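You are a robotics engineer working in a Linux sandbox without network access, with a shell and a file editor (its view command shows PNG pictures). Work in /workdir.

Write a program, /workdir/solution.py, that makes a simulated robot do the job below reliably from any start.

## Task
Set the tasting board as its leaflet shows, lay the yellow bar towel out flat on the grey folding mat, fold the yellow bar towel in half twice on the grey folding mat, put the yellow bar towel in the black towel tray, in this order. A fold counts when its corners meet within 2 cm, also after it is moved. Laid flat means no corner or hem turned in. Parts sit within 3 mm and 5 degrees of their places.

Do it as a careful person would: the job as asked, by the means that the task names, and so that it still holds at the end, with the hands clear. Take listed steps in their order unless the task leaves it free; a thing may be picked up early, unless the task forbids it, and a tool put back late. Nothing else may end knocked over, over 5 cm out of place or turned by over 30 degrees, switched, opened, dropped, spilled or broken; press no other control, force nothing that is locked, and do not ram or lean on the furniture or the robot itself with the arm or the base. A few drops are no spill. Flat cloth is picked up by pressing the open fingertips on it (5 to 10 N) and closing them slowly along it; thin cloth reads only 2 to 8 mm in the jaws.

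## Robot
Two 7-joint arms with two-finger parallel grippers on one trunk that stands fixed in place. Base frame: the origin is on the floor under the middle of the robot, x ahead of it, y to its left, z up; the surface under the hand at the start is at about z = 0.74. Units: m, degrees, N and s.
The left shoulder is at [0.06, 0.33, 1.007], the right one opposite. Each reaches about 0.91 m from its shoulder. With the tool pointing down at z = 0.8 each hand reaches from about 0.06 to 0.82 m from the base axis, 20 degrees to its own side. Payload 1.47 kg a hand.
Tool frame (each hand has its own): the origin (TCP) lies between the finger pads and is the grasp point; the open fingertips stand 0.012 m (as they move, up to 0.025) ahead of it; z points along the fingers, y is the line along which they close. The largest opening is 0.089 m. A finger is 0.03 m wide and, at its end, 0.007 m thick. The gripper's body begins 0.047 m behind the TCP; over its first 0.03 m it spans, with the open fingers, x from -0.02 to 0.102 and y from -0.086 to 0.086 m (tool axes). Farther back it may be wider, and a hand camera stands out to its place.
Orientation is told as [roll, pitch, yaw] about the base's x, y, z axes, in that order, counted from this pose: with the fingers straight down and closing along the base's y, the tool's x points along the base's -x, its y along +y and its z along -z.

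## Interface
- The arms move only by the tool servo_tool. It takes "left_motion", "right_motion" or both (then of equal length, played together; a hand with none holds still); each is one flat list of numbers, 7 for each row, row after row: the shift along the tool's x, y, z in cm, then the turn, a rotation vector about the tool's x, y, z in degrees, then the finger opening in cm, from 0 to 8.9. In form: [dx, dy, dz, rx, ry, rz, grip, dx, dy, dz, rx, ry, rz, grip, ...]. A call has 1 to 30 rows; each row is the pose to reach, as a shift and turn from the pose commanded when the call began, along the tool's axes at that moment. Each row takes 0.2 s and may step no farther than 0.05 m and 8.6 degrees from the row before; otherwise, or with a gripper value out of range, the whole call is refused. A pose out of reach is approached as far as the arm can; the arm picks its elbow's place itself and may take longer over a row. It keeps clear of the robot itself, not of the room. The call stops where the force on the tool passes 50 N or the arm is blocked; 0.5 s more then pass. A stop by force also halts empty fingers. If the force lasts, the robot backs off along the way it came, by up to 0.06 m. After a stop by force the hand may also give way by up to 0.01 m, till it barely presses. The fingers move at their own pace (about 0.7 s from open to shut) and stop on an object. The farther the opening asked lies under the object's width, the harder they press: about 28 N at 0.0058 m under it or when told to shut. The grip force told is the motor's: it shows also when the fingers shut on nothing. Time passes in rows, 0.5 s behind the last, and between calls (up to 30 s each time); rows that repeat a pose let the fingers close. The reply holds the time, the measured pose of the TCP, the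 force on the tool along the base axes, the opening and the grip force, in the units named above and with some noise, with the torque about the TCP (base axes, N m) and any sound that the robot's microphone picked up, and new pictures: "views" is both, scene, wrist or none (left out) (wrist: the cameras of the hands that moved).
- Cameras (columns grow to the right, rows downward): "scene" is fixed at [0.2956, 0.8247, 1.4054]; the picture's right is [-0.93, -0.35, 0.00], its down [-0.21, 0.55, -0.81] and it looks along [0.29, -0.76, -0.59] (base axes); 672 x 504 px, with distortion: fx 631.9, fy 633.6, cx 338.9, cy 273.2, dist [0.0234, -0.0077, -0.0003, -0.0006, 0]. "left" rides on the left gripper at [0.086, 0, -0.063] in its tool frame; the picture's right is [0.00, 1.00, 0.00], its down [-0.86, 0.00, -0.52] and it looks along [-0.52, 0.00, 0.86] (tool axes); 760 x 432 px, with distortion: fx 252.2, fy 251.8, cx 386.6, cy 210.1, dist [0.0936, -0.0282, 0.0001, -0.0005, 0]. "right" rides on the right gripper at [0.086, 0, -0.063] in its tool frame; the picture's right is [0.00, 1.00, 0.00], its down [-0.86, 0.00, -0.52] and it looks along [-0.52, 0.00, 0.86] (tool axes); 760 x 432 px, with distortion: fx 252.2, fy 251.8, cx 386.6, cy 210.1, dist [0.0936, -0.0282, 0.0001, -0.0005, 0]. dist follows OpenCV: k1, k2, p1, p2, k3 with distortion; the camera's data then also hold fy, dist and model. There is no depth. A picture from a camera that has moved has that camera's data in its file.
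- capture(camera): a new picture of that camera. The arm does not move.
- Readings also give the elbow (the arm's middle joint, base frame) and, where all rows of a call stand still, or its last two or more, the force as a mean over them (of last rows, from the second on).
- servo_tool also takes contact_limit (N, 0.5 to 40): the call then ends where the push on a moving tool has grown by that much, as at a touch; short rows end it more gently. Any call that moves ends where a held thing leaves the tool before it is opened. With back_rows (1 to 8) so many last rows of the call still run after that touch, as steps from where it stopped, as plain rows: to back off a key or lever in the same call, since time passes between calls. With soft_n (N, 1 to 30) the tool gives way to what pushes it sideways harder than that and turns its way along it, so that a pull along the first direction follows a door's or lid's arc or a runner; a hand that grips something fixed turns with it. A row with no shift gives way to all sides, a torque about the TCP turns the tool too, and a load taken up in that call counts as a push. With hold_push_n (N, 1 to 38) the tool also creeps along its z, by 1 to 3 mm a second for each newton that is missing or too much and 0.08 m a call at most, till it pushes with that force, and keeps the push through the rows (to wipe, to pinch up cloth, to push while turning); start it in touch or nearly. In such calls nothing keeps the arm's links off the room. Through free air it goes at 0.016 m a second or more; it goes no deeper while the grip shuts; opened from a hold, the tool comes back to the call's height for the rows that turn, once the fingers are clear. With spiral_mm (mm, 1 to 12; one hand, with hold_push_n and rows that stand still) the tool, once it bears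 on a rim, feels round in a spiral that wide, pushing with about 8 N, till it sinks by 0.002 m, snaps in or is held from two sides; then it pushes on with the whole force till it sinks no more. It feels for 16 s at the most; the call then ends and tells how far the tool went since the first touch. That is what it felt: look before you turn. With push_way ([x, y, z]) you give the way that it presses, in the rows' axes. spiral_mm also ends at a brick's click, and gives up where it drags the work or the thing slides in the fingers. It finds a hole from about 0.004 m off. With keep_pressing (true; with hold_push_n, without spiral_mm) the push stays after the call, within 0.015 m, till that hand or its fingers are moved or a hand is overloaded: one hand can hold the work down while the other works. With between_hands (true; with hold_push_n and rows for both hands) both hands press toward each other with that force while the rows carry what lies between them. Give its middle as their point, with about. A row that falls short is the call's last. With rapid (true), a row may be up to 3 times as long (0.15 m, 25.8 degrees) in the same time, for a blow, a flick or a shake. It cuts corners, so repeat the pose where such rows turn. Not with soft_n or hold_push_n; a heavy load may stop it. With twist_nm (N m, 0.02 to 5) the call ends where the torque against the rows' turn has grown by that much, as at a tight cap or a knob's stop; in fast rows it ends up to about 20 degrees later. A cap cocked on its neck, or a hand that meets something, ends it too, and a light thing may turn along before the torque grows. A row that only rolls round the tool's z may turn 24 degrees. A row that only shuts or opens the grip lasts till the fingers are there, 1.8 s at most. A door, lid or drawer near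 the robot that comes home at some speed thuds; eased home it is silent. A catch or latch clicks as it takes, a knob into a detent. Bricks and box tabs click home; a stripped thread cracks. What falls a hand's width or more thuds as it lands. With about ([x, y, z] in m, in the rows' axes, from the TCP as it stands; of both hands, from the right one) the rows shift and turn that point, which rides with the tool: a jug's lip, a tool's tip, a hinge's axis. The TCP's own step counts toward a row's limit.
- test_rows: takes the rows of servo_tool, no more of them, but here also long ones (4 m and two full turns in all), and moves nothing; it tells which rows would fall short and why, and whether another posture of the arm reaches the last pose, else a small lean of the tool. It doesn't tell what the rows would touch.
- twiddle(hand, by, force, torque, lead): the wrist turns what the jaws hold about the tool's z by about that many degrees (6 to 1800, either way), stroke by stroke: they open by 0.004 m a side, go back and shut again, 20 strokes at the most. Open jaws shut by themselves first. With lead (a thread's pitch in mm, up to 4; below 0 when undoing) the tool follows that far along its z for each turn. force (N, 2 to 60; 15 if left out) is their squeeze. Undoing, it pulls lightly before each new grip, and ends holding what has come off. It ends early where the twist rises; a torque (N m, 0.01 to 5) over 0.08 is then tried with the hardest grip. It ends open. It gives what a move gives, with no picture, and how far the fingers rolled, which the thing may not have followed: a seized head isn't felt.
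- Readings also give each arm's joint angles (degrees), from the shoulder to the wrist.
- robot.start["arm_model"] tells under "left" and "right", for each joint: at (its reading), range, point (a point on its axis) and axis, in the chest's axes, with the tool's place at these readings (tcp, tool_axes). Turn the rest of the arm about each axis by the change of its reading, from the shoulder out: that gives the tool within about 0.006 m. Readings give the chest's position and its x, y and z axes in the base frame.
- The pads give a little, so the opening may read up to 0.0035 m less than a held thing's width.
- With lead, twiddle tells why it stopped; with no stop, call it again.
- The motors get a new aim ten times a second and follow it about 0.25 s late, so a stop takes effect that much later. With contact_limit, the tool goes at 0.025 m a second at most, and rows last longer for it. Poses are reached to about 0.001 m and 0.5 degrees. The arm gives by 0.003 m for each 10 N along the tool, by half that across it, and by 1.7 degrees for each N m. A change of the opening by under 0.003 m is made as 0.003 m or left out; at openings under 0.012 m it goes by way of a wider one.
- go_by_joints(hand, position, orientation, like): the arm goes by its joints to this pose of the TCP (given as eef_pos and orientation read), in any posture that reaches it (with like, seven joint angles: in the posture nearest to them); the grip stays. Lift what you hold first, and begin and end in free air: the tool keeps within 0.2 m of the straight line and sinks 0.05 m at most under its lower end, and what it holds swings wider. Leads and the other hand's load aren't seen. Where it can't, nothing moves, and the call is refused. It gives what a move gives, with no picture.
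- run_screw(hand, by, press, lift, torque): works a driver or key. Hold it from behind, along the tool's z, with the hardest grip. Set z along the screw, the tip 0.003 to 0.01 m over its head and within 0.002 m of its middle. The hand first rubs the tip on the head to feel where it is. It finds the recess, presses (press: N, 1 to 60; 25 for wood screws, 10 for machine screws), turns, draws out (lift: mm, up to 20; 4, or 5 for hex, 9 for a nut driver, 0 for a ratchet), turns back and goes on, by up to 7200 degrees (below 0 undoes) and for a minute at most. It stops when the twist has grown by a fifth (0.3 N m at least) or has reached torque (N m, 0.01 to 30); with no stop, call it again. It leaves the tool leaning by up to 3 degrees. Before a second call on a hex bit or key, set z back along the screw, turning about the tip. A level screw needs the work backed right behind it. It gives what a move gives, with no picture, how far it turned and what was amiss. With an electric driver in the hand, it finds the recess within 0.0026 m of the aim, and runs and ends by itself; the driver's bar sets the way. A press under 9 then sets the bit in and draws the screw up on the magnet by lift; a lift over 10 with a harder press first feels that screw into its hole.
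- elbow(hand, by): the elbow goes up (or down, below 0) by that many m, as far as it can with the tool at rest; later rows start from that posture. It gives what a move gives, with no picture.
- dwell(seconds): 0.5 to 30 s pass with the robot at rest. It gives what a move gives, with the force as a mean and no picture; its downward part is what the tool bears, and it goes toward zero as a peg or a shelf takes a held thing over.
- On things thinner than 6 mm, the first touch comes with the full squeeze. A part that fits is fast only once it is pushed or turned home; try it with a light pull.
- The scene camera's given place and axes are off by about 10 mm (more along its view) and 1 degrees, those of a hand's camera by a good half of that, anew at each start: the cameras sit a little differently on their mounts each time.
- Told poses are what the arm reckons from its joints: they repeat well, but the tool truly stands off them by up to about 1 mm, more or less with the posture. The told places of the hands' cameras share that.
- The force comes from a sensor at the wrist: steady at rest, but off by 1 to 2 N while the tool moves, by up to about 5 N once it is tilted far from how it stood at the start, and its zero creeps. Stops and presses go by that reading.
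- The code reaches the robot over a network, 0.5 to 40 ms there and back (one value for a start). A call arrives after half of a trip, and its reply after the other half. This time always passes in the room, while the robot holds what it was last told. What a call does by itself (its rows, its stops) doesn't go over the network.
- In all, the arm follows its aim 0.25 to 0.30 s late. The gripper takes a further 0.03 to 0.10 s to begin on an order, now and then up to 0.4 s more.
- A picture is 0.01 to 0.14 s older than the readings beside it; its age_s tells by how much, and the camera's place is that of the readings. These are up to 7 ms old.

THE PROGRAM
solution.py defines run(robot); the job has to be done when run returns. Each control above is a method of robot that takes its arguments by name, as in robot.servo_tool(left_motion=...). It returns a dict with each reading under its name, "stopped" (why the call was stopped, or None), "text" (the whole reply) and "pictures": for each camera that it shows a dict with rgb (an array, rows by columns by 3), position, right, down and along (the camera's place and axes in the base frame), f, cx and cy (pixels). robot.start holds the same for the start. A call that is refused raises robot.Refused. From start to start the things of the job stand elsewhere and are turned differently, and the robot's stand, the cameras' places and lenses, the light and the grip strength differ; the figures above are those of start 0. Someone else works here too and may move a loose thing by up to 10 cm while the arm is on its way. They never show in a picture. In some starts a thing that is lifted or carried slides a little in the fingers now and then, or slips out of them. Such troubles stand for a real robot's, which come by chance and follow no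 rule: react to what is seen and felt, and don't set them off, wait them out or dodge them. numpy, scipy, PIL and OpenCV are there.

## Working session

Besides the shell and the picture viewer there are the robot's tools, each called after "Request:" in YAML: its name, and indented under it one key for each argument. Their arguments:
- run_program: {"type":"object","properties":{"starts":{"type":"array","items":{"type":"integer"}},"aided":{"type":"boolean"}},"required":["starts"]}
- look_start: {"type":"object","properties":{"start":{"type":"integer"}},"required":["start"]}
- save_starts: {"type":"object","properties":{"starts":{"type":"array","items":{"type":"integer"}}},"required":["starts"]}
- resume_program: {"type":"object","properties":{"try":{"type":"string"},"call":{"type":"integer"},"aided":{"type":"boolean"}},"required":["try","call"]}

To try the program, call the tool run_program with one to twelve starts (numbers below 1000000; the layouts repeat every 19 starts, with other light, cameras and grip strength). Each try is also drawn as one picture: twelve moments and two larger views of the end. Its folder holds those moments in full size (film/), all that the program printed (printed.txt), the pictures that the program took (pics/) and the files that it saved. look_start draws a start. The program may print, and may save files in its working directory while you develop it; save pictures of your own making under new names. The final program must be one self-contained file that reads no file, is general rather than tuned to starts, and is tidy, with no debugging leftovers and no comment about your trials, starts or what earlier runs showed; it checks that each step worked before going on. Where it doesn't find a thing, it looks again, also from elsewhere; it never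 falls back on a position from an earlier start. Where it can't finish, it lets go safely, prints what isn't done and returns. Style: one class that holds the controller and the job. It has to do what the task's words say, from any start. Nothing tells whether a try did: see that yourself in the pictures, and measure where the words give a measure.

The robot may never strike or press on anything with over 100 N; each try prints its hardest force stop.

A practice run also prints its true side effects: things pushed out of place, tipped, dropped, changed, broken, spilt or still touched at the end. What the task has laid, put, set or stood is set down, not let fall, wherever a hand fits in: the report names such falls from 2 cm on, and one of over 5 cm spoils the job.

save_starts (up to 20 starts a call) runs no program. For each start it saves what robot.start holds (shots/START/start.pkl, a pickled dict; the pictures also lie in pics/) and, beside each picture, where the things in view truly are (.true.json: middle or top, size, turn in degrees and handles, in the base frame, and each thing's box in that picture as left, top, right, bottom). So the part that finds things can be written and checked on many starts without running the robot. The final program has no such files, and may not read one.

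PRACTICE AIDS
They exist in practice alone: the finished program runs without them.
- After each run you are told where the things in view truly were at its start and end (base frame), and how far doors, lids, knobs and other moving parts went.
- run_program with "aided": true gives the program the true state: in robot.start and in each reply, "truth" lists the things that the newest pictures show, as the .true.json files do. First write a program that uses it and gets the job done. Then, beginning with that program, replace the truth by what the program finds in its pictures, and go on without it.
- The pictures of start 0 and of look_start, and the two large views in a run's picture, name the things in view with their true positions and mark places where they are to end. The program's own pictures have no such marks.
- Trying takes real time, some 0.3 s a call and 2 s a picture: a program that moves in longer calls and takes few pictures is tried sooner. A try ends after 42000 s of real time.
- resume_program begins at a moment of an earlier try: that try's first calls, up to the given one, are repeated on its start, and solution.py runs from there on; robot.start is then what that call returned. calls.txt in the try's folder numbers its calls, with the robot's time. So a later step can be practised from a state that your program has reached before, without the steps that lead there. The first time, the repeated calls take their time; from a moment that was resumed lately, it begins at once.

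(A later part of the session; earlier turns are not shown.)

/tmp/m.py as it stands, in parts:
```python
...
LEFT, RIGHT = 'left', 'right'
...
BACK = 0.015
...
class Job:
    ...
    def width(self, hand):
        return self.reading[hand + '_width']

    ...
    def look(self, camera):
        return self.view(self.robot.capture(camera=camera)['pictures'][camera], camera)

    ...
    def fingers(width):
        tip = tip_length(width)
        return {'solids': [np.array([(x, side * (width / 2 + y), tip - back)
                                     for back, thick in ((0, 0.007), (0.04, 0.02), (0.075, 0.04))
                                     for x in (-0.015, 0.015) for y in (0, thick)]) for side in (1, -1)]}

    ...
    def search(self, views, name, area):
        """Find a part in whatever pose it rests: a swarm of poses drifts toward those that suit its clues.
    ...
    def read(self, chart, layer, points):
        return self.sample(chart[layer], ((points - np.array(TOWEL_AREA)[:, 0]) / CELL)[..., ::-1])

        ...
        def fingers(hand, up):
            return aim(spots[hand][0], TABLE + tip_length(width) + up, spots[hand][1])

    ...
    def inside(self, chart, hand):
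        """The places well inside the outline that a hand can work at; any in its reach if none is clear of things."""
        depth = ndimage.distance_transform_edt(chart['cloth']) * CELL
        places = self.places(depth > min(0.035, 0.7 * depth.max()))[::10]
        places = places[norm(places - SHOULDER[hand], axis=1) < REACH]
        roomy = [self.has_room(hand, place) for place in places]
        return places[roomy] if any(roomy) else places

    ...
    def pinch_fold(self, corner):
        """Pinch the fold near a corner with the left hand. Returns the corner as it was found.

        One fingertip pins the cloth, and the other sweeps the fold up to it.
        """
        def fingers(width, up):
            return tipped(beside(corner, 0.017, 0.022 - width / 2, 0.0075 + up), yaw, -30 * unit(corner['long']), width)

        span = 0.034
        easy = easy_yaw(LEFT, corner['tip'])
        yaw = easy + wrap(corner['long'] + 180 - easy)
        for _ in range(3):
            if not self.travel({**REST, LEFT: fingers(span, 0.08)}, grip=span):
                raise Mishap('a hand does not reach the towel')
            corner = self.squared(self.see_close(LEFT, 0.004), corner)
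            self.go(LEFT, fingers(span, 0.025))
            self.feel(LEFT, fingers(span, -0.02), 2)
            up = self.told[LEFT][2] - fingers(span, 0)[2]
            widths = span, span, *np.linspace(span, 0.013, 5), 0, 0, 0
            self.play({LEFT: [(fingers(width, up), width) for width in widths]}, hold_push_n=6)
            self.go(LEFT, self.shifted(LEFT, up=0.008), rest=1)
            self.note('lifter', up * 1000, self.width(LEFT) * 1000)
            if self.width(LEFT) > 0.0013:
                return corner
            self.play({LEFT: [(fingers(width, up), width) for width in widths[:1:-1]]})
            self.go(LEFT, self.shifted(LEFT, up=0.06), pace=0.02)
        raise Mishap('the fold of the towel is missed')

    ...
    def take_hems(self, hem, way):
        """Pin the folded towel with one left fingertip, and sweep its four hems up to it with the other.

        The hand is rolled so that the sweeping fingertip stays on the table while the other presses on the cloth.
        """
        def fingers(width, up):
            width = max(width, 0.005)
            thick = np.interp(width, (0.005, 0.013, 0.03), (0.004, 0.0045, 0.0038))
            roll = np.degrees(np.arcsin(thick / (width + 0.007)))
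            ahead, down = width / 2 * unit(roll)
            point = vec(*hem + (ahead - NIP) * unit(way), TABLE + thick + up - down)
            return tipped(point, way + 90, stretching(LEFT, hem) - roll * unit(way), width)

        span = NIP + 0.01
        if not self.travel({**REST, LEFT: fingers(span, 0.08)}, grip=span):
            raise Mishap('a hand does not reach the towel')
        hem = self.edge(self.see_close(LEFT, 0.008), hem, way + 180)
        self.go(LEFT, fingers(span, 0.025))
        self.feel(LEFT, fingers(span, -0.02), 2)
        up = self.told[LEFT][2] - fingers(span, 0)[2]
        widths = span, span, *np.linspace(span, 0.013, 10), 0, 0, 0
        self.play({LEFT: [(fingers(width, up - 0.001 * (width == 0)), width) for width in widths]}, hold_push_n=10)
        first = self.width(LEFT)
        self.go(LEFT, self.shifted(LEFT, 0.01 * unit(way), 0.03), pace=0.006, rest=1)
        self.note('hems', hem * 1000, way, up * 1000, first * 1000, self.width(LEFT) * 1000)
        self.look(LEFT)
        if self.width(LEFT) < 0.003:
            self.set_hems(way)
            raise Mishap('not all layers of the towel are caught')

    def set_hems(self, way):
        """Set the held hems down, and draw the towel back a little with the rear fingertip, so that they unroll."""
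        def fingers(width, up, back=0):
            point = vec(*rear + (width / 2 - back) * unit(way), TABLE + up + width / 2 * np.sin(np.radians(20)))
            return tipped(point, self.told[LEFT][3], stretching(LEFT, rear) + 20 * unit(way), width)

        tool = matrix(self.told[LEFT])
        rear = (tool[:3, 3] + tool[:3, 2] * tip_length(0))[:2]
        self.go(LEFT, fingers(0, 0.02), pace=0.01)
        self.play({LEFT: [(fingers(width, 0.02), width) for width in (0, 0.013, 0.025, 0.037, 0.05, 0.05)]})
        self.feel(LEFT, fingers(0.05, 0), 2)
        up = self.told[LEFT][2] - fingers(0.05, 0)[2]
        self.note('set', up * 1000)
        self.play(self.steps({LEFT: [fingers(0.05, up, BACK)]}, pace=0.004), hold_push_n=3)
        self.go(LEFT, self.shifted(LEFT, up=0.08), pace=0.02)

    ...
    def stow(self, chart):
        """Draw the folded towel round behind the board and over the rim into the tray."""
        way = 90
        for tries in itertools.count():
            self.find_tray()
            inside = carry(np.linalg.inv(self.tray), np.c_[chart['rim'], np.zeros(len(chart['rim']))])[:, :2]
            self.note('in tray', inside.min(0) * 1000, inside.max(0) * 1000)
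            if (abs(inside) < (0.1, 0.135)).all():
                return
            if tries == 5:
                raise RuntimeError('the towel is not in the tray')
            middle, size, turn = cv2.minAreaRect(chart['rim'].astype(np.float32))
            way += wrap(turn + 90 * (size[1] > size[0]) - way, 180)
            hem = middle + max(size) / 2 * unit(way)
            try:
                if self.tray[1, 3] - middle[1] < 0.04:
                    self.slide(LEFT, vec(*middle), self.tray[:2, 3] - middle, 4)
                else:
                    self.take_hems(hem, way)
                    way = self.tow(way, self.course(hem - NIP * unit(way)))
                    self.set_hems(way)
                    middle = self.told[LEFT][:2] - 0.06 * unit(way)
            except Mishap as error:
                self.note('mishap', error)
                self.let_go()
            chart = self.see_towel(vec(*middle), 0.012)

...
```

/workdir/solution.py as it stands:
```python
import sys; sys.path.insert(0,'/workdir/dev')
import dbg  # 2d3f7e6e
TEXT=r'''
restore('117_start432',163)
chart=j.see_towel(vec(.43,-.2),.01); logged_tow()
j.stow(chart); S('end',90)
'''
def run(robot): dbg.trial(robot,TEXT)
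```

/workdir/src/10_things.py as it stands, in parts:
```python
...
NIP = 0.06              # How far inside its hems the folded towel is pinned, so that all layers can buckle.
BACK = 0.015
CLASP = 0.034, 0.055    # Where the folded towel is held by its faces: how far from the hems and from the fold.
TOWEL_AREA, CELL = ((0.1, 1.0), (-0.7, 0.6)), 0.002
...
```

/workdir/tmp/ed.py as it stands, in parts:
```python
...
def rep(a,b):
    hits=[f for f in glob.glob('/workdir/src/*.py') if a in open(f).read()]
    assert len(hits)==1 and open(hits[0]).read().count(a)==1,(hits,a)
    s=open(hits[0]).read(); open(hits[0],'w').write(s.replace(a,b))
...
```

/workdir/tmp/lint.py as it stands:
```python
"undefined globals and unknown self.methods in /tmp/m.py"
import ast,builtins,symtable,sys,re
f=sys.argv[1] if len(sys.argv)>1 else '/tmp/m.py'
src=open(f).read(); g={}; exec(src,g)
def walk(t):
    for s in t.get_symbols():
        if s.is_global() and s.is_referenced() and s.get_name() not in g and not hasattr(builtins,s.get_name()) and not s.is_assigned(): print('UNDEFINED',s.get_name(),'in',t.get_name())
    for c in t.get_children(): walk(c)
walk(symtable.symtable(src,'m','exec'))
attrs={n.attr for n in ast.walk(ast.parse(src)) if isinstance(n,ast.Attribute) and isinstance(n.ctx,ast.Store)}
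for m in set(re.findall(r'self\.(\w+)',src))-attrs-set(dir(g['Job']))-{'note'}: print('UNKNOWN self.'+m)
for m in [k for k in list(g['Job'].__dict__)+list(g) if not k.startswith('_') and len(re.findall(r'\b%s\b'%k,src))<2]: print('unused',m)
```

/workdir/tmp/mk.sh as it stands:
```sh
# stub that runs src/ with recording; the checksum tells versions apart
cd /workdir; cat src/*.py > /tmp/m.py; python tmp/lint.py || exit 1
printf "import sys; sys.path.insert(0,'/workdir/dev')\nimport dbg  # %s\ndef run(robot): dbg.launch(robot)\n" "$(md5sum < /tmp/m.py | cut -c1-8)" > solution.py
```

```bash
cd /workdir && cp -r src src_bak_133 && cat tmp/ed.py && cd tmp && python - <<'E'
from ed import *
rep('''        first = self.width(LEFT)
''','')
rep("up * 1000, first * 1000, self.width(LEFT) * 1000)\n        self.look(LEFT)\n","up * 1000, self.width(LEFT) * 1000)\n")
rep("BACK = 0.015\n","")
rep("fingers(0.05, up, BACK)","fingers(0.05, up, 0.015)")
rep('''            self.note('in tray', inside.min(0) * 1000, inside.max(0) * 1000)
''','''            self.note('in tray', inside.min(0) * 1000, inside.max(0) * 1000, 'size', np.sort(cv2.minAreaRect(chart['rim'].astype(np.float32))[1]) * 1000, chart['area'] * 1e4)
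''')
E
cd ..; sh tmp/mk.sh; cat solution.py; cat tmp/after.py | head -40
```

```text
import glob
def rep(a,b):
    hits=[f for f in glob.glob('/workdir/src/*.py') if a in open(f).read()]
    assert len(hits)==1 and open(hits[0]).read().count(a)==1,(hits,a)
    s=open(hits[0]).read(); open(hits[0],'w').write(s.replace(a,b))
def between(a,b,new):
    "replace from a up to (not including) b"
    hits=[f for f in glob.glob('/workdir/src/*.py') if a in open(f).read()]; assert len(hits)==1,(hits,a)
    s=open(hits[0]).read(); i=s.index(a); k=s.index(b,i+1) if b else len(s); open(hits[0],'w').write(s[:i]+new+s[k:])
import sys; sys.path.insert(0,'/workdir/dev')
import dbg  # f461a832
def run(robot): dbg.launch(robot)
import sys,re
# indices of the looks that follow a line with a pattern
L=open(sys.argv[1]+'/log.txt').read().split('\n'); print(','.join(re.match(r'#(\d+)',L[i+1]).group(1) for i,l in enumerate(L[:-1]) if re.search(sys.argv[2],l) and ' look ' in L[i+1]))
```

Request:
run_program:
  starts: [436,437,438,439,440,441,442,443,444,445,446,447]
  aided: true

```text
start 436: the program ran to its end; ended at 637 s after 339 calls; force stops 0; side effects: none; picture: runs/134_start436/film.png
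truly, at the start (base frame, m): tasting board middle [0.48, 0.326, 0.752], turned -89.0 degrees; orange tasting cup middle [0.321, 0.278, 0.766], turned 113.0 degrees; orange name sign middle [0.318, 0.172, 0.78], turned 100.0 degrees; green tasting cup middle [0.348, 0.491, 0.766], turned 31.0 degrees; green name sign middle [0.394, 0.157, 0.78], turned -171.0 degrees; purple tasting cup middle [0.337, 0.372, 0.766], turned 72.0 degrees; purple name sign middle [0.261, 0.387, 0.78], turned -74.0 degrees; cocoa shaker middle [0.266, 0.211, 0.769], turned -77.0 degrees; yellow bar towel middle [0.675, -0.029, 0.744], its own corners [[0.636, 0.159, 0.741], [0.7, 0.02, 0.743], [0.691, -0.111, 0.743], [0.63, 0.092, 0.742]], 43% lying open; grey folding mat top [0.42, -0.1, 0.74], turned 90.0 degrees; black towel tray inside top [0.67, 0.355, 0.744], turned 90.0 degrees; black towel tray middle [0.67, 0.355, 0.752], turned -90.0 degrees
truly, at the end (base frame, m): tasting board middle [0.48, 0.326, 0.752], turned -89.0 degrees; orange tasting cup middle [0.459, 0.414, 0.778], turned -146.0 degrees; orange name sign middle [0.514, 0.416, 0.789], turned -89.0 degrees; green tasting cup middle [0.461, 0.348, 0.778], turned 92.0 degrees; green name sign middle [0.516, 0.35, 0.789], turned -89.0 degrees; purple tasting cup middle [0.462, 0.283, 0.778], turned -30.0 degrees; purple name sign middle [0.517, 0.283, 0.789], turned -89.0 degrees; cocoa shaker middle [0.51, 0.221, 0.781], turned -136.0 degrees; yellow bar towel middle [0.674, 0.361, 0.749], its own corners [[0.737, 0.458, 0.756], [0.734, 0.455, 0.755], [0.741, 0.46, 0.746], [0.741, 0.449, 0.745]], 27% lying open; grey folding mat top [0.42, -0.1, 0.74], turned 90.0 degrees; black towel tray inside top [0.67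, 0.355, 0.744], turned 90.0 degrees; orange t-shirt middle [0.41, -0.505, 0.749], its own corners (two of the hem, then the upper outer ends) [[0.438, -0.49, 0.748], [0.516, -0.411, 0.755], [0.49, -0.73, 0.741], [0.511, -0.438, 0.748]], the middle of its top edge [0.534, -0.475, 0.742], 46% lying open

start 437: the program ran to its end; ended at 675 s after 350 calls; force stops 0; side effects: none; picture: runs/134_start437/film.png
truly, at the start (base frame, m): tasting board middle [0.52, 0.165, 0.752], turned -94.0 degrees; orange tasting cup middle [0.397, 0.114, 0.766], turned 87.0 degrees; orange name sign middle [0.336, 0.132, 0.78], turned -95.0 degrees; green tasting cup middle [0.402, 0.278, 0.766], turned 32.0 degrees; green name sign middle [0.297, 0.345, 0.78], turned 101.0 degrees; purple tasting cup middle [0.405, 0.195, 0.766], turned 90.0 degrees; purple name sign middle [0.54, 0.342, 0.78], turned 102.0 degrees; cocoa shaker middle [0.329, 0.018, 0.769], turned 163.0 degrees; yellow bar towel middle [0.714, -0.174, 0.745], its own corners [[0.669, 0.013, 0.741], [0.736, -0.127, 0.743], [0.731, -0.258, 0.744], [0.666, -0.054, 0.742]], 44% lying open; grey folding mat top [0.47, -0.25, 0.74], turned 90.0 degrees; black towel tray inside top [0.72, 0.205, 0.744], turned 90.0 degrees; black towel tray middle [0.72, 0.205, 0.752], turned -90.0 degrees
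truly, at the end (base frame, m): tasting board middle [0.52, 0.165, 0.752], turned -94.0 degrees; orange tasting cup middle [0.508, 0.254, 0.778], turned 43.0 degrees; orange name sign middle [0.564, 0.25, 0.789], turned -94.0 degrees; green tasting cup middle [0.503, 0.188, 0.778], turned -22.0 degrees; green name sign middle [0.558, 0.184, 0.789], turned 86.0 degrees; purple tasting cup middle [0.498, 0.123, 0.778], turned 16.0 degrees; purple name sign middle [0.553, 0.118, 0.789], turned 85.0 degrees; cocoa shaker middle [0.539, 0.057, 0.781], turned 119.0 degrees; yellow bar towel middle [0.724, 0.211, 0.749], its own corners [[0.787, 0.307, 0.755], [0.786, 0.308, 0.748], [0.783, 0.308, 0.747], [0.791, 0.305, 0.748]], 26% lying open; grey folding mat top [0.47, -0.25, 0.74], turned 90.0 degrees; black towel tray inside top [0.72, 0.205, 0.744], turned 90.0 degrees; orange t-shirt middle [0.46, -0.655, 0.749], its own corners (two of the hem, then the upper outer ends) [[0.488, -0.639, 0.748], [0.566, -0.561, 0.755], [0.54, -0.879, 0.741], [0.561, -0.588, 0.748]], the middle of its top edge [0.584, -0.624, 0.742], 46% lying open

start 438: the program ran to its end; ended at 650 s after 342 calls; force stops 0; side effects: none; picture: runs/134_start438/film.png
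truly, at the start (base frame, m): tasting board middle [0.486, 0.126, 0.752], turned -95.0 degrees; orange tasting cup middle [0.372, 0.125, 0.766], turned 72.0 degrees; orange name sign middle [0.267, 0.203, 0.78], turned -82.0 degrees; green tasting cup middle [0.36, 0.414, 0.766], turned -180.0 degrees; green name sign middle [0.285, 0.272, 0.78], turned -74.0 degrees; purple tasting cup middle [0.36, 0.227, 0.766], turned 176.0 degrees; purple name sign middle [0.366, 0.337, 0.78], turned 46.0 degrees; cocoa shaker middle [0.277, 0.091, 0.769], turned 9.0 degrees; yellow bar towel middle [0.683, -0.099, 0.744], its own corners [[0.646, 0.089, 0.741], [0.708, -0.055, 0.743], [0.695, -0.186, 0.744], [0.64, 0.023, 0.742]], 44% lying open; grey folding mat top [0.42, -0.2, 0.74], turned 90.0 degrees; black towel tray inside top [0.67, 0.255, 0.744], turned 90.0 degrees; black towel tray middle [0.67, 0.255, 0.752], turned -90.0 degrees
truly, at the end (base frame, m): tasting board middle [0.484, 0.149, 0.752], turned -94.0 degrees; orange tasting cup middle [0.473, 0.238, 0.778], turned 7.0 degrees; orange name sign middle [0.528, 0.234, 0.789], turned -94.0 degrees; green tasting cup middle [0.468, 0.173, 0.778], turned 66.0 degrees; green name sign middle [0.523, 0.169, 0.789], turned -95.0 degrees; purple tasting cup middle [0.463, 0.107, 0.778], turned 105.0 degrees; purple name sign middle [0.517, 0.103, 0.789], turned -94.0 degrees; cocoa shaker middle [0.503, 0.043, 0.781], turned -35.0 degrees; yellow bar towel middle [0.675, 0.252, 0.75], its own corners [[0.731, 0.357, 0.75], [0.732, 0.355, 0.749], [0.733, 0.354, 0.745], [0.735, 0.34, 0.745]], 25% lying open; grey folding mat top [0.42, -0.2, 0.74], turned 90.0 degrees; black towel tray inside top [0.67,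 0.255, 0.744], turned 90.0 degrees; orange t-shirt middle [0.41, -0.605, 0.749], its own corners (two of the hem, then the upper outer ends) [[0.438, -0.589, 0.748], [0.516, -0.511, 0.755], [0.49, -0.829, 0.741], [0.511, -0.538, 0.748]], the middle of its top edge [0.534, -0.574, 0.742], 46% lying open; short post middle [0.525, 0.725, 0.779], turned 90.0 degrees

start 439: the program ran to its end; ended at 662 s after 344 calls; force stops 0; side effects: none; picture: runs/134_start439/film.png
truly, at the start (base frame, m): tasting board middle [0.488, 0.146, 0.752], turned -96.0 degrees; orange tasting cup middle [0.368, 0.069, 0.766], turned -131.0 degrees; orange name sign middle [0.263, 0.222, 0.78], turned -123.0 degrees; green tasting cup middle [0.342, 0.333, 0.766], turned 78.0 degrees; green name sign middle [0.269, 0.316, 0.78], turned -75.0 degrees; purple tasting cup middle [0.342, 0.199, 0.766], turned -59.0 degrees; purple name sign middle [0.36, 0.393, 0.78], turned 179.0 degrees; cocoa shaker middle [0.28, 0.079, 0.769], turned 144.0 degrees; yellow bar towel middle [0.654, -0.14, 0.744], its own corners [[0.624, 0.05, 0.741], [0.678, -0.093, 0.743], [0.664, -0.226, 0.744], [0.616, -0.016, 0.742]], 44% lying open; grey folding mat top [0.42, -0.2, 0.74], turned 90.0 degrees; black towel tray inside top [0.67, 0.255, 0.744], turned 90.0 degrees; black towel tray middle [0.67, 0.255, 0.752], turned -90.0 degrees
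truly, at the end (base frame, m): tasting board middle [0.488, 0.146, 0.752], turned -96.0 degrees; orange tasting cup middle [0.48, 0.236, 0.778], turned 173.0 degrees; orange name sign middle [0.534, 0.23, 0.789], turned 84.0 degrees; green tasting cup middle [0.472, 0.171, 0.778], turned -19.0 degrees; green name sign middle [0.527, 0.164, 0.789], turned -96.0 degrees; purple tasting cup middle [0.465, 0.105, 0.778], turned -125.0 degrees; purple name sign middle [0.52, 0.099, 0.789], turned 84.0 degrees; cocoa shaker middle [0.505, 0.038, 0.781], turned 97.0 degrees; yellow bar towel middle [0.669, 0.255, 0.751], its own corners [[0.739, 0.339, 0.765], [0.743, 0.34, 0.748], [0.74, 0.353, 0.745], [0.743, 0.34, 0.745]], 26% lying open; grey folding mat top [0.42, -0.2, 0.74], turned 90.0 degrees; black towel tray inside top [0.67, 0.255, 0.744], turned 90.0 degrees; orange t-shirt middle [0.41, -0.605, 0.749], its own corners (two of the hem, then the upper outer ends) [[0.438, -0.589, 0.748], [0.516, -0.511, 0.755], [0.49, -0.829, 0.741], [0.511, -0.538, 0.748]], the middle of its top edge [0.534, -0.574, 0.742], 46% lying open

start 440: the program ran to its end; ended at 639 s after 336 calls; force stops 0; side effects: none; picture: runs/134_start440/film.png
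truly, at the start (base frame, m): tasting board middle [0.471, 0.235, 0.752], turned -89.0 degrees; orange tasting cup middle [0.348, 0.096, 0.766], turned -114.0 degrees; orange name sign middle [0.29, 0.218, 0.78], turned -66.0 degrees; green tasting cup middle [0.356, 0.356, 0.766], turned -153.0 degrees; green name sign middle [0.263, 0.101, 0.78], turned -81.0 degrees; purple tasting cup middle [0.363, 0.274, 0.766], turned 71.0 degrees; purple name sign middle [0.356, 0.208, 0.78], turned -173.0 degrees; cocoa shaker middle [0.347, 0.162, 0.769], turned -97.0 degrees; yellow bar towel middle [0.669, -0.117, 0.744], its own corners [[0.645, 0.074, 0.741], [0.698, -0.072, 0.743], [0.678, -0.202, 0.743], [0.635, 0.007, 0.742]], 43% lying open; grey folding mat top [0.42, -0.2, 0.74], turned 90.0 degrees; black towel tray inside top [0.67, 0.255, 0.744], turned 90.0 degrees; black towel tray middle [0.67, 0.255, 0.752], turned -90.0 degrees
truly, at the end (base frame, m): tasting board middle [0.471, 0.235, 0.752], turned -89.0 degrees; orange tasting cup middle [0.45, 0.324, 0.778], turned -162.0 degrees; orange name sign middle [0.504, 0.324, 0.789], turned -88.0 degrees; green tasting cup middle [0.451, 0.258, 0.778], turned 159.0 degrees; green name sign middle [0.507, 0.259, 0.789], turned -88.0 degrees; purple tasting cup middle [0.454, 0.192, 0.778], turned -8.0 degrees; purple name sign middle [0.509, 0.193, 0.789], turned 91.0 degrees; cocoa shaker middle [0.501, 0.13, 0.781], turned -156.0 degrees; yellow bar towel middle [0.678, 0.259, 0.75], its own corners [[0.734, 0.357, 0.753], [0.733, 0.356, 0.749], [0.733, 0.367, 0.747], [0.735, 0.352, 0.745]], 26% lying open; grey folding mat top [0.42, -0.2, 0.74], turned 90.0 degrees; black towel tray inside top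 [0.67, 0.255, 0.744], turned 90.0 degrees; orange t-shirt middle [0.41, -0.605, 0.749], its own corners (two of the hem, then the upper outer ends) [[0.438, -0.589, 0.748], [0.516, -0.511, 0.755], [0.49, -0.829, 0.741], [0.511, -0.538, 0.748]], the middle of its top edge [0.534, -0.574, 0.742], 46% lying open

start 441: the program ran to its end; ended at 766 s after 385 calls; force stops 0; side effects: none; picture: runs/134_start441/film.png
truly, at the start (base frame, m): tasting board middle [0.545, 0.254, 0.752], turned -91.0 degrees; orange tasting cup middle [0.428, 0.137, 0.766], turned 104.0 degrees; orange name sign middle [0.337, 0.277, 0.78], turned -70.0 degrees; green tasting cup middle [0.415, 0.376, 0.766], turned -69.0 degrees; green name sign middle [0.43, 0.064, 0.78], turned -18.0 degrees; purple tasting cup middle [0.448, 0.215, 0.766], turned 86.0 degrees; purple name sign middle [0.389, 0.293, 0.78], turned 67.0 degrees; cocoa shaker middle [0.351, 0.099, 0.769], turned -8.0 degrees; yellow bar towel middle [0.739, -0.107, 0.744], its own corners [[0.697, 0.081, 0.741], [0.761, -0.061, 0.743], [0.754, -0.193, 0.744], [0.694, 0.014, 0.742]], 44% lying open; grey folding mat top [0.47, -0.2, 0.74], turned 90.0 degrees; black towel tray inside top [0.72, 0.255, 0.744], turned 90.0 degrees; black towel tray middle [0.72, 0.255, 0.752], turned -90.0 degrees
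truly, at the end (base frame, m): tasting board middle [0.545, 0.254, 0.752], turned -91.0 degrees; orange tasting cup middle [0.527, 0.343, 0.778], turned -108.0 degrees; orange name sign middle [0.583, 0.341, 0.789], turned 89.0 degrees; green tasting cup middle [0.527, 0.277, 0.778], turned -169.0 degrees; green name sign middle [0.582, 0.275, 0.789], turned -91.0 degrees; purple tasting cup middle [0.526, 0.211, 0.778], turned 15.0 degrees; purple name sign middle [0.581, 0.21, 0.789], turned -91.0 degrees; cocoa shaker middle [0.572, 0.149, 0.781], turned -58.0 degrees; yellow bar towel middle [0.724, 0.255, 0.75], its own corners [[0.786, 0.352, 0.755], [0.785, 0.35, 0.753], [0.792, 0.352, 0.746], [0.786, 0.347, 0.745]], 26% lying open; grey folding mat top [0.47, -0.2, 0.74], turned 90.0 degrees; black towel tray inside top [0.72, 0.255, 0.744], turned 90.0 degrees; orange t-shirt middle [0.46, -0.605, 0.749], its own corners (two of the hem, then the upper outer ends) [[0.488, -0.589, 0.748], [0.566, -0.511, 0.755], [0.54, -0.829, 0.741], [0.561, -0.538, 0.748]], the middle of its top edge [0.584, -0.574, 0.742], 46% lying open
Not done: keep the tasting board set (cannot find the board or the mat).

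start 442: the program ran to its end; ended at 663 s after 359 calls; force stops 0; side effects: none; picture: runs/134_start442/film.png
truly, at the start (base frame, m): tasting board middle [0.421, 0.146, 0.752], turned -84.0 degrees; orange tasting cup middle [0.258, 0.206, 0.766], turned 91.0 degrees; orange name sign middle [0.282, 0.427, 0.78], turned -8.0 degrees; green tasting cup middle [0.234, 0.364, 0.766], turned -144.0 degrees; green name sign middle [0.314, 0.289, 0.78], turned 112.0 degrees; purple tasting cup middle [0.261, 0.136, 0.766], turned 3.0 degrees; purple name sign middle [0.318, 0.133, 0.78], turned -104.0 degrees; cocoa shaker middle [0.342, 0.428, 0.769], turned -96.0 degrees; yellow bar towel middle [0.634, -0.071, 0.744], its own corners [[0.592, 0.116, 0.741], [0.657, -0.024, 0.743], [0.652, -0.153, 0.743], [0.588, 0.05, 0.742]], 44% lying open; grey folding mat top [0.37, -0.15, 0.74], turned 90.0 degrees; black towel tray inside top [0.62, 0.305, 0.744], turned 90.0 degrees; black towel tray middle [0.62, 0.305, 0.752], turned -90.0 degrees
truly, at the end (base frame, m): tasting board middle [0.411, 0.179, 0.752], turned -82.0 degrees; orange tasting cup middle [0.38, 0.263, 0.778], turned 70.0 degrees; orange name sign middle [0.435, 0.271, 0.789], turned -82.0 degrees; green tasting cup middle [0.39, 0.198, 0.778], turned 124.0 degrees; green name sign middle [0.444, 0.206, 0.789], turned 98.0 degrees; purple tasting cup middle [0.399, 0.133, 0.778], turned -38.0 degrees; purple name sign middle [0.454, 0.141, 0.789], turned -82.0 degrees; cocoa shaker middle [0.453, 0.078, 0.781], turned 162.0 degrees; yellow bar towel middle [0.619, 0.294, 0.753], its own corners [[0.685, 0.392, 0.752], [0.64, 0.253, 0.752], [0.691, 0.405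, 0.754], [0.692, 0.399, 0.745]], 27% lying open; grey folding mat top [0.37, -0.15, 0.74], turned 90.0 degrees; black towel tray inside top [0.62, 0.305, 0.744], turned 90.0 degrees; orange t-shirt middle [0.36, -0.555, 0.749], its own corners (two of the hem, then the upper outer ends) [[0.388, -0.539, 0.748], [0.466, -0.461, 0.755], [0.44, -0.779, 0.741], [0.461, -0.488, 0.748]], the middle of its top edge [0.484, -0.524, 0.742], 46% lying open

start 443: the program ran to its end; ended at 680 s after 360 calls; force stops 0; side effects: none; picture: runs/134_start443/film.png
truly, at the start (base frame, m): tasting board middle [0.515, 0.138, 0.752], turned -86.0 degrees; orange tasting cup middle [0.405, 0.16, 0.766], turned 90.0 degrees; orange name sign middle [0.317, 0.201, 0.78], turned 88.0 degrees; green tasting cup middle [0.399, 0.271, 0.766], turned 36.0 degrees; green name sign middle [0.315, 0.119, 0.78], turned -28.0 degrees; purple tasting cup middle [0.337, 0.366, 0.766], turned 32.0 degrees; purple name sign middle [0.382, 0.072, 0.78], turned 135.0 degrees; cocoa shaker middle [0.328, 0.055, 0.769], turned 174.0 degrees; yellow bar towel middle [0.711, -0.095, 0.744], its own corners [[0.67, 0.093, 0.741], [0.736, -0.049, 0.743], [0.727, -0.177, 0.743], [0.666, 0.026, 0.742]], 44% lying open; grey folding mat top [0.47, -0.2, 0.74], turned 90.0 degrees; black towel tray inside top [0.72, 0.255, 0.744], turned 90.0 degrees; black towel tray middle [0.72, 0.255, 0.752], turned -90.0 degrees
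truly, at the end (base frame, m): tasting board middle [0.515, 0.138, 0.752], turned -86.0 degrees; orange tasting cup middle [0.492, 0.226, 0.778], turned 34.0 degrees; orange name sign middle [0.545, 0.229, 0.789], turned 94.0 degrees; green tasting cup middle [0.496, 0.16, 0.778], turned -51.0 degrees; green name sign middle [0.55, 0.164, 0.789], turned -86.0 degrees; purple tasting cup middle [0.5, 0.094, 0.778], turned -64.0 degrees; purple name sign middle [0.555, 0.098, 0.789], turned 94.0 degrees; cocoa shaker middle [0.55, 0.035, 0.781], turned 137.0 degrees; yellow bar towel middle [0.732, 0.259, 0.749], its own corners [[0.783, 0.364, 0.75], [0.783, 0.364, 0.746], [0.779, 0.365, 0.745], [0.788, 0.356, 0.745]], 26% lying open; grey folding mat top [0.47, -0.2, 0.74], turned 90.0 degrees; black towel tray inside top [0.72, 0.255, 0.744], turned 90.0 degrees; orange t-shirt middle [0.46, -0.605, 0.749], its own corners (two of the hem, then the upper outer ends) [[0.488, -0.589, 0.748], [0.566, -0.511, 0.755], [0.54, -0.829, 0.741], [0.561, -0.538, 0.748]], the middle of its top edge [0.584, -0.574, 0.742], 46% lying open

start 444: the program ran to its end; ended at 614 s after 326 calls; force stops 0; side effects: none; picture: runs/134_start444/film.png
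truly, at the start (base frame, m): tasting board middle [0.421, 0.279, 0.752], turned -91.0 degrees; orange tasting cup middle [0.309, 0.239, 0.766], turned 108.0 degrees; orange name sign middle [0.333, 0.335, 0.78], turned -93.0 degrees; green tasting cup middle [0.313, 0.411, 0.766], turned 69.0 degrees; green name sign middle [0.232, 0.25, 0.78], turned 50.0 degrees; purple tasting cup middle [0.257, 0.324, 0.766], turned 100.0 degrees; purple name sign middle [0.232, 0.141, 0.78], turned 171.0 degrees; cocoa shaker middle [0.306, 0.131, 0.769], turned -51.0 degrees; yellow bar towel middle [0.601, -0.068, 0.744], its own corners [[0.566, 0.121, 0.741], [0.628, -0.02, 0.743], [0.617, -0.151, 0.744], [0.56, 0.054, 0.742]], 44% lying open; grey folding mat top [0.37, -0.15, 0.74], turned 90.0 degrees; black towel tray inside top [0.62, 0.305, 0.744], turned 90.0 degrees; black towel tray middle [0.62, 0.305, 0.752], turned -90.0 degrees
truly, at the end (base frame, m): tasting board middle [0.421, 0.279, 0.752], turned -91.0 degrees; orange tasting cup middle [0.404, 0.368, 0.778], turned -143.0 degrees; orange name sign middle [0.459, 0.367, 0.789], turned -91.0 degrees; green tasting cup middle [0.403, 0.302, 0.778], turned -39.0 degrees; green name sign middle [0.458, 0.301, 0.789], turned -91.0 degrees; purple tasting cup middle [0.402, 0.236, 0.778], turned 9.0 degrees; purple name sign middle [0.457, 0.236, 0.789], turned 89.0 degrees; cocoa shaker middle [0.447, 0.174, 0.781], turned -101.0 degrees; yellow bar towel middle [0.625, 0.302, 0.75], its own corners [[0.682, 0.403, 0.763], [0.683, 0.39, 0.76], [0.684, 0.405, 0.745], [0.689, 0.392, 0.745]], 26% lying open; grey folding mat top [0.37, -0.15, 0.74], turned 90.0 degrees; black towel tray inside top [0.62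, 0.305, 0.744], turned 90.0 degrees; orange t-shirt middle [0.36, -0.555, 0.749], its own corners (two of the hem, then the upper outer ends) [[0.388, -0.54, 0.748], [0.466, -0.461, 0.755], [0.44, -0.78, 0.741], [0.461, -0.488, 0.748]], the middle of its top edge [0.484, -0.525, 0.742], 46% lying open

start 445: the program ran to its end; ended at 1192 s after 603 calls; force stops 0; side effects: none; picture: runs/134_start445/film.png
truly, at the start (base frame, m): tasting board middle [0.465, 0.11, 0.752], turned 91.0 degrees; orange tasting cup middle [0.345, 0.154, 0.766], turned 91.0 degrees; orange name sign middle [0.254, 0.303, 0.78], turned 66.0 degrees; green tasting cup middle [0.35, 0.36, 0.766], turned 62.0 degrees; green name sign middle [0.287, 0.183, 0.78], turned -108.0 degrees; purple tasting cup middle [0.352, 0.242, 0.766], turned 69.0 degrees; purple name sign middle [0.3, 0.071, 0.78], turned -131.0 degrees; cocoa shaker middle [0.363, 0.087, 0.769], turned 92.0 degrees; yellow bar towel middle [0.706, -0.099, 0.744], its own corners [[0.659, 0.087, 0.741], [0.73, -0.049, 0.743], [0.726, -0.18, 0.743], [0.657, 0.02, 0.742]], 44% lying open; grey folding mat top [0.42, -0.2, 0.74], turned 90.0 degrees; black towel tray inside top [0.67, 0.255, 0.744], turned 90.0 degrees; black towel tray middle [0.67, 0.255, 0.752], turned -90.0 degrees
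truly, at the end (base frame, m): tasting board middle [0.469, 0.152, 0.752], turned 88.0 degrees; orange tasting cup middle [0.484, 0.064, 0.778], turned 37.0 degrees; orange name sign middle [0.429, 0.065, 0.789], turned -92.0 degrees; green tasting cup middle [0.486, 0.129, 0.778], turned -16.0 degrees; green name sign middle [0.432, 0.131, 0.789], turned -92.0 degrees; purple tasting cup middle [0.489, 0.194, 0.778], turned -4.0 degrees; purple name sign middle [0.434, 0.197, 0.789], turned -92.0 degrees; cocoa shaker middle [0.446, 0.258, 0.781], turned 50.0 degrees; yellow bar towel middle [0.673, 0.255, 0.75], its own corners [[0.736, 0.357, 0.751], [0.736, 0.35, 0.752], [0.737, 0.348, 0.746], [0.737, 0.349, 0.745]], 26% lying open; grey folding mat top [0.42, -0.2, 0.74], turned 90.0 degrees; black towel tray inside top [0.67, 0.255, 0.744], turned 90.0 degrees; orange t-shirt middle [0.41, -0.605, 0.749], its own corners (two of the hem, then the upper outer ends) [[0.438, -0.589, 0.748], [0.516, -0.511, 0.755], [0.49, -0.829, 0.741], [0.511, -0.538, 0.748]], the middle of its top edge [0.534, -0.574, 0.742], 46% lying open

start 446: the program ran to its end; ended at 729 s after 384 calls; force stops 0; side effects: none; picture: runs/134_start446/film.png
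truly, at the start (base frame, m): tasting board middle [0.518, 0.248, 0.752], turned -92.0 degrees; orange tasting cup middle [0.353, 0.201, 0.766], turned -138.0 degrees; orange name sign middle [0.346, 0.299, 0.78], turned -169.0 degrees; green tasting cup middle [0.313, 0.466, 0.766], turned -25.0 degrees; green name sign middle [0.413, 0.378, 0.78], turned 6.0 degrees; purple tasting cup middle [0.333, 0.363, 0.766], turned 90.0 degrees; purple name sign middle [0.431, 0.468, 0.78], turned -89.0 degrees; cocoa shaker middle [0.423, 0.198, 0.769], turned 157.0 degrees; yellow bar towel middle [0.701, -0.027, 0.744], its own corners [[0.671, 0.163, 0.741], [0.722, 0.019, 0.743], [0.711, -0.111, 0.744], [0.661, 0.096, 0.742]], 44% lying open; grey folding mat top [0.47, -0.1, 0.74], turned 90.0 degrees; black towel tray inside top [0.72, 0.355, 0.744], turned 90.0 degrees; black towel tray middle [0.72, 0.355, 0.752], turned -90.0 degrees
truly, at the end (base frame, m): tasting board middle [0.518, 0.249, 0.752], turned -92.0 degrees; orange tasting cup middle [0.502, 0.338, 0.778], turned -18.0 degrees; orange name sign middle [0.557, 0.336, 0.789], turned -92.0 degrees; green tasting cup middle [0.5, 0.272, 0.778], turned -147.0 degrees; green name sign middle [0.555, 0.27, 0.789], turned -92.0 degrees; purple tasting cup middle [0.498, 0.205, 0.778], turned -12.0 degrees; purple name sign middle [0.552, 0.204, 0.789], turned -92.0 degrees; cocoa shaker middle [0.542, 0.142, 0.781], turned 84.0 degrees; yellow bar towel middle [0.718, 0.347, 0.749], its own corners [[0.788, 0.445, 0.753], [0.786, 0.434, 0.748], [0.786, 0.443, 0.745], [0.789, 0.432, 0.745]], 26% lying open; grey folding mat top [0.47, -0.1, 0.74], turned 90.0 degrees; black towel tray inside top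 [0.72, 0.355, 0.744], turned 90.0 degrees; orange t-shirt middle [0.46, -0.505, 0.749], its own corners (two of the hem, then the upper outer ends) [[0.488, -0.489, 0.748], [0.566, -0.411, 0.755], [0.54, -0.729, 0.741], [0.561, -0.438, 0.748]], the middle of its top edge [0.584, -0.474, 0.742], 46% lying open

start 447: the program ran to its end; ended at 829 s after 428 calls; force stops 0; side effects: none; picture: runs/134_start447/film.png
truly, at the start (base frame, m): tasting board middle [0.486, 0.294, 0.752], turned -89.0 degrees; orange tasting cup middle [0.341, 0.262, 0.766], turned 4.0 degrees; orange name sign middle [0.287, 0.499, 0.78], turned -151.0 degrees; green tasting cup middle [0.387, 0.455, 0.766], turned 87.0 degrees; green name sign middle [0.279, 0.342, 0.78], turned -30.0 degrees; purple tasting cup middle [0.381, 0.349, 0.766], turned 175.0 degrees; purple name sign middle [0.312, 0.405, 0.78], turned -96.0 degrees; cocoa shaker middle [0.355, 0.18, 0.769], turned -150.0 degrees; yellow bar towel middle [0.679, -0.006, 0.745], its own corners [[0.632, 0.18, 0.741], [0.7, 0.043, 0.743], [0.699, -0.085, 0.743], [0.629, 0.113, 0.742]], 43% lying open; grey folding mat top [0.42, -0.1, 0.74], turned 90.0 degrees; black towel tray inside top [0.67, 0.355, 0.744], turned 90.0 degrees; black towel tray middle [0.67, 0.355, 0.752], turned -90.0 degrees; valve rod middle [0.6, 0.8, 0.781], turned -90.0 degrees
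truly, at the end (base frame, m): tasting board middle [0.486, 0.293, 0.752], turned -89.0 degrees; orange tasting cup middle [0.466, 0.381, 0.778], turned 23.0 degrees; orange name sign middle [0.521, 0.382, 0.789], turned -89.0 degrees; green tasting cup middle [0.467, 0.316, 0.778], turned -20.0 degrees; green name sign middle [0.522, 0.317, 0.789], turned -89.0 degrees; purple tasting cup middle [0.468, 0.25, 0.778], turned 87.0 degrees; purple name sign middle [0.523, 0.251, 0.789], turned 91.0 degrees; cocoa shaker middle [0.516, 0.189, 0.781], turned 152.0 degrees; yellow bar towel middle [0.676, 0.348, 0.75], its own corners [[0.736, 0.448, 0.75], [0.732, 0.445, 0.745], [0.738, 0.44, 0.745], [0.743, 0.434, 0.745]], 25% lying open; grey folding mat top [0.42, -0.1, 0.74], turned 90.0 degrees; black towel tray inside top [0.67, 0.355, 0.744], turned 90.0 degrees; orange t-shirt middle [0.41, -0.505, 0.749], its own corners (two of the hem, then the upper outer ends) [[0.438, -0.489, 0.748], [0.516, -0.411, 0.755], [0.49, -0.729, 0.741], [0.511, -0.438, 0.748]], the middle of its top edge [0.534, -0.474, 0.742], 46% lying open
```

```bash
cd /workdir && cat > tmp/st3.py <<'E'
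import sys,re,glob,ast,numpy as np
# folded and stowed corner distances of a batch
def d(l):
    c=np.array(ast.literal_eval(re.search(r'\[\[.*\]\]',l).group(0)),float)
    return '%2d/%2d z%s'%(np.linalg.norm(c[:,None]-c,axis=2).max(),np.linalg.norm((c[:,None]-c)[...,:2],axis=2).max(),','.join('%d'%z for z in c[:,2]-740))
for r in sorted(glob.glob('runs/%s*'%sys.argv[1])):
    L=open(r+'/log.txt').read().split('\n'); out=[]; last=None
    for l in L:
        if ' look ' in l and '[[' in l: last=l
        if ' FOLD ' in l and last: out.append('F'+last.split()[0]+(' '+d(last) if 'open 0.2' in last or 'open 0.3' in last else ''))
        if ' hems ' in l: out.append('w%.1f'%float(l.split()[-1]))
        if 'mishap' in l or 'PRINT' in l or 'Error' in l: out.append('!'+l.split('mishap')[-1][:45])
        if 'in tray' in l: out.append('size'+re.sub(r'\.\d+','',l.split('size')[1]).replace('  ',' '))
    print(r[5:],'|'.join(out),'END',last.split()[0] if last else '',d(last) if last else '')
E
python tmp/st3.py 134
```

```text
134_start436 F#277|F#307 12/ 7 z13,12,4,2|size [144 214] 281|w5.1|size [147 217] 293 END #338 14/11 z16,15,6,5
134_start437 F#287|F#316 17/14 z20,5,4,3|size [141 216] 281|w4.9|size [143 213 ] 285 END #349  9/ 8 z15,8,7,8
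134_start438 F#282|F#312  8/ 3 z9,8,4,1|size [144 217] 283|w5.2|size [145  212] 284 END #341 18/17 z10,9,5,5
134_start439 F#285|F#314 15/13 z15,5,3,1|size [143 217] 291|w5.3|size [148 212] 284 END #343 24/14 z25,8,5,5
134_start440 F#276|F#306 11/10 z8,7,9,1|size [142 218] 287|w5.1|size [145 213] 282 END #335 15/15 z13,9,7,5
134_start441 F#299|F#329 13/ 8 z14,10,10,1|size [143 215] 286|w6.4|size [145 215] 287|!PRINT Not done: keep the tasting board set (c END #384 11/ 7 z15,13,6,5
134_start442 F#299|F#329 163/162 z7,8,12,1|size [146. 222.] 287|w4.8|size [150 219 ] 290 END #358 160/160 z12,12,14,5
134_start443 F#294|F#323  5/ 5 z8,4,5,4|size [143 215 ] 284|w5.3|size [147 218] 291 END #359 12/12 z10,6,5,5
134_start444 F#266|F#296 13/10 z13,12,10,1|size [140 220] 282|w5.2|size [144. 216.] 284 END #325 22/15 z23,20,5,5
134_start445 F#543|F#572  7/ 5 z10,8,5,4|size [144 216] 284|w7.3|size [144. 212.] 288 END #601 10/ 9 z11,12,6,5
134_start446 F#320|F#350  9/ 8 z11,5,6,5|size [142 218] 285|w4.8|size [144 215] 289 END #382 15/13 z13,8,5,5
134_start447 F#365|F#395  9/ 4 z10,4,4,1|size [142 215] 281|w9.5|size [146. 206.] 286 END #426 16/15 z10,5,5,5
```

```bash
cd /workdir && awk '/flat\?/{k=NR} {a[NR]=$0} END{for(i=k-1;i<=NR;i++) print a[i]}' runs/134_start442/log.txt | cut -c1-170 | head -20; tail -22 runs/134_start441/log.txt | cut -c1-150
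```

```text
#285 look right [[232,-394,741],[498,-399,750],[507,8,743],[240,13,748]] top 750 open 1.0 d 266 267 407 407 487 486
  t474 flat? blunt [ 4.859  0.617 -0.102  4.14 ] misfit [-0.073 -1.921 -0.652 -3.816 10.17 ]
#287 look left [[232,-394,741],[498,-399,750],[507,8,743],[240,13,748]] top 750 open 1.0 d 266 267 407 407 487 486
#288 look right [[232,-394,741],[498,-399,750],[507,8,743],[240,13,748]] top 750 open 1.0 d 266 267 407 407 487 486
  t479 middles {'left': array([0.373, 0.022]), 'right': array([ 0.365, -0.393])}
  t495 gather [3.0, 3.0]
#299 look right [[481,-402,742],[490,-396,752],[485,8,752],[484,8,741]] top 759 open 0.52 d 14 11 410 404 410 404
  t514 FOLD [-2.924 -3.037 -0.308 13.5    3.853]
#302 look left [[481,-402,742],[490,-396,752],[485,8,752],[484,8,741]] top 759 open 0.52 d 14 11 410 404 410 404
  t530 lifter 1.38 2.2
  t549 clasp 1.5
#319 look left [[474,-384,924],[512,-335,783],[485,-68,752],[484,-67,741]] top 937 open 0.37 d 154 11 366 270 359 272
  t569 goal [487.077 -67.052] 171.113
#329 look right [[481,-81,747],[438,-223,748],[486,-68,752],[485,-67,741]] top 808 open 0.27 d 148 11 15 162 14 163
  t597 FOLD [ -4.581   0.045 -15.851   7.193  14.115]
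#333 look left [[481,-81,747],[438,-223,748],[486,-68,752],[485,-67,741]] top 808 open 0.27 d 148 11 15 162 14 163
  t603 in tray [-275.307 -579.943] [-129.3   -357.464] size [146. 222.] 287.84
#335 look left [[481,-81,747],[438,-223,748],[486,-68,752],[485,-67,741]] top 808 open 0.27 d 148 11 15 162 14 163
  t617 hems [419. -57.] 90.0 -0.95 4.8
  t630 towed 89.017 4.4
  t678 towed 88.557 6.1
  t683 set 9.655
#349 look left [[786,352,755],[785,350,753],[792,352,746],[786,347,745]] top 771 open 0.26 d 3 7 11 10 10 8
#351 look left [[786,352,755],[785,350,753],[792,352,746],[786,347,745]] top 771 open 0.26 d 3 7 11 10 10 8
  t692 in tray [ -70.236 -110.217] [ 75.822 109.823] size [145.515 215.622] 287.04
#353 look left [[786,352,755],[785,350,753],[792,352,746],[786,347,745]] top 771 open 0.26 d 3 7 11 10 10 8
#355 look left [[786,352,755],[785,350,753],[792,352,746],[786,347,745]] top 771 open 0.26 d 3 7 11 10 10 8
#357 look left [[786,352,755],[785,350,753],[792,352,746],[786,347,745]] top 771 open 0.26 d 3 7 11 10 10 8
#359 look left [[786,352,755],[785,350,753],[792,352,746],[786,347,745]] top 771 open 0.26 d 3 7 11 10 10 8
#361 look left [[786,352,755],[785,350,753],[792,352,746],[786,347,745]] top 771 open 0.26 d 3 7 11 10 10 8
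#363 look left [[786,352,755],[785,350,753],[792,352,746],[786,347,745]] top 771 open 0.26 d 3 7 11 10 10 8
#365 look left [[786,352,755],[785,350,753],[792,352,746],[786,347,745]] top 771 open 0.26 d 3 7 11 10 10 8
#367 look left [[786,352,755],[785,350,753],[792,352,746],[786,347,745]] top 771 open 0.26 d 3 7 11 10 10 8
#369 look left [[786,352,755],[785,350,753],[792,352,746],[786,347,745]] top 771 open 0.26 d 3 7 11 10 10 8
#371 look left [[786,352,755],[785,350,753],[792,352,746],[786,347,745]] top 771 open 0.26 d 3 7 11 10 10 8
#374 look left [[786,352,755],[785,350,753],[792,352,746],[786,347,745]] top 771 open 0.26 d 3 7 11 10 10 8
#376 look left [[786,352,755],[785,350,753],[792,352,746],[786,347,745]] top 771 open 0.26 d 3 7 11 10 10 8
#378 look left [[786,352,755],[785,350,753],[792,352,746],[786,347,745]] top 771 open 0.26 d 3 7 11 10 10 8
#380 look left [[786,352,755],[785,350,753],[792,352,746],[786,347,745]] top 771 open 0.26 d 3 7 11 10 10 8
#382 look left [[786,352,755],[785,350,753],[792,352,746],[786,347,745]] top 771 open 0.26 d 3 7 11 10 10 8
#384 look left [[786,352,755],[785,350,753],[792,352,746],[786,347,745]] top 771 open 0.26 d 3 7 11 10 10 8
PRINT Not done: keep the tasting board set (cannot find the board or the mat).
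```

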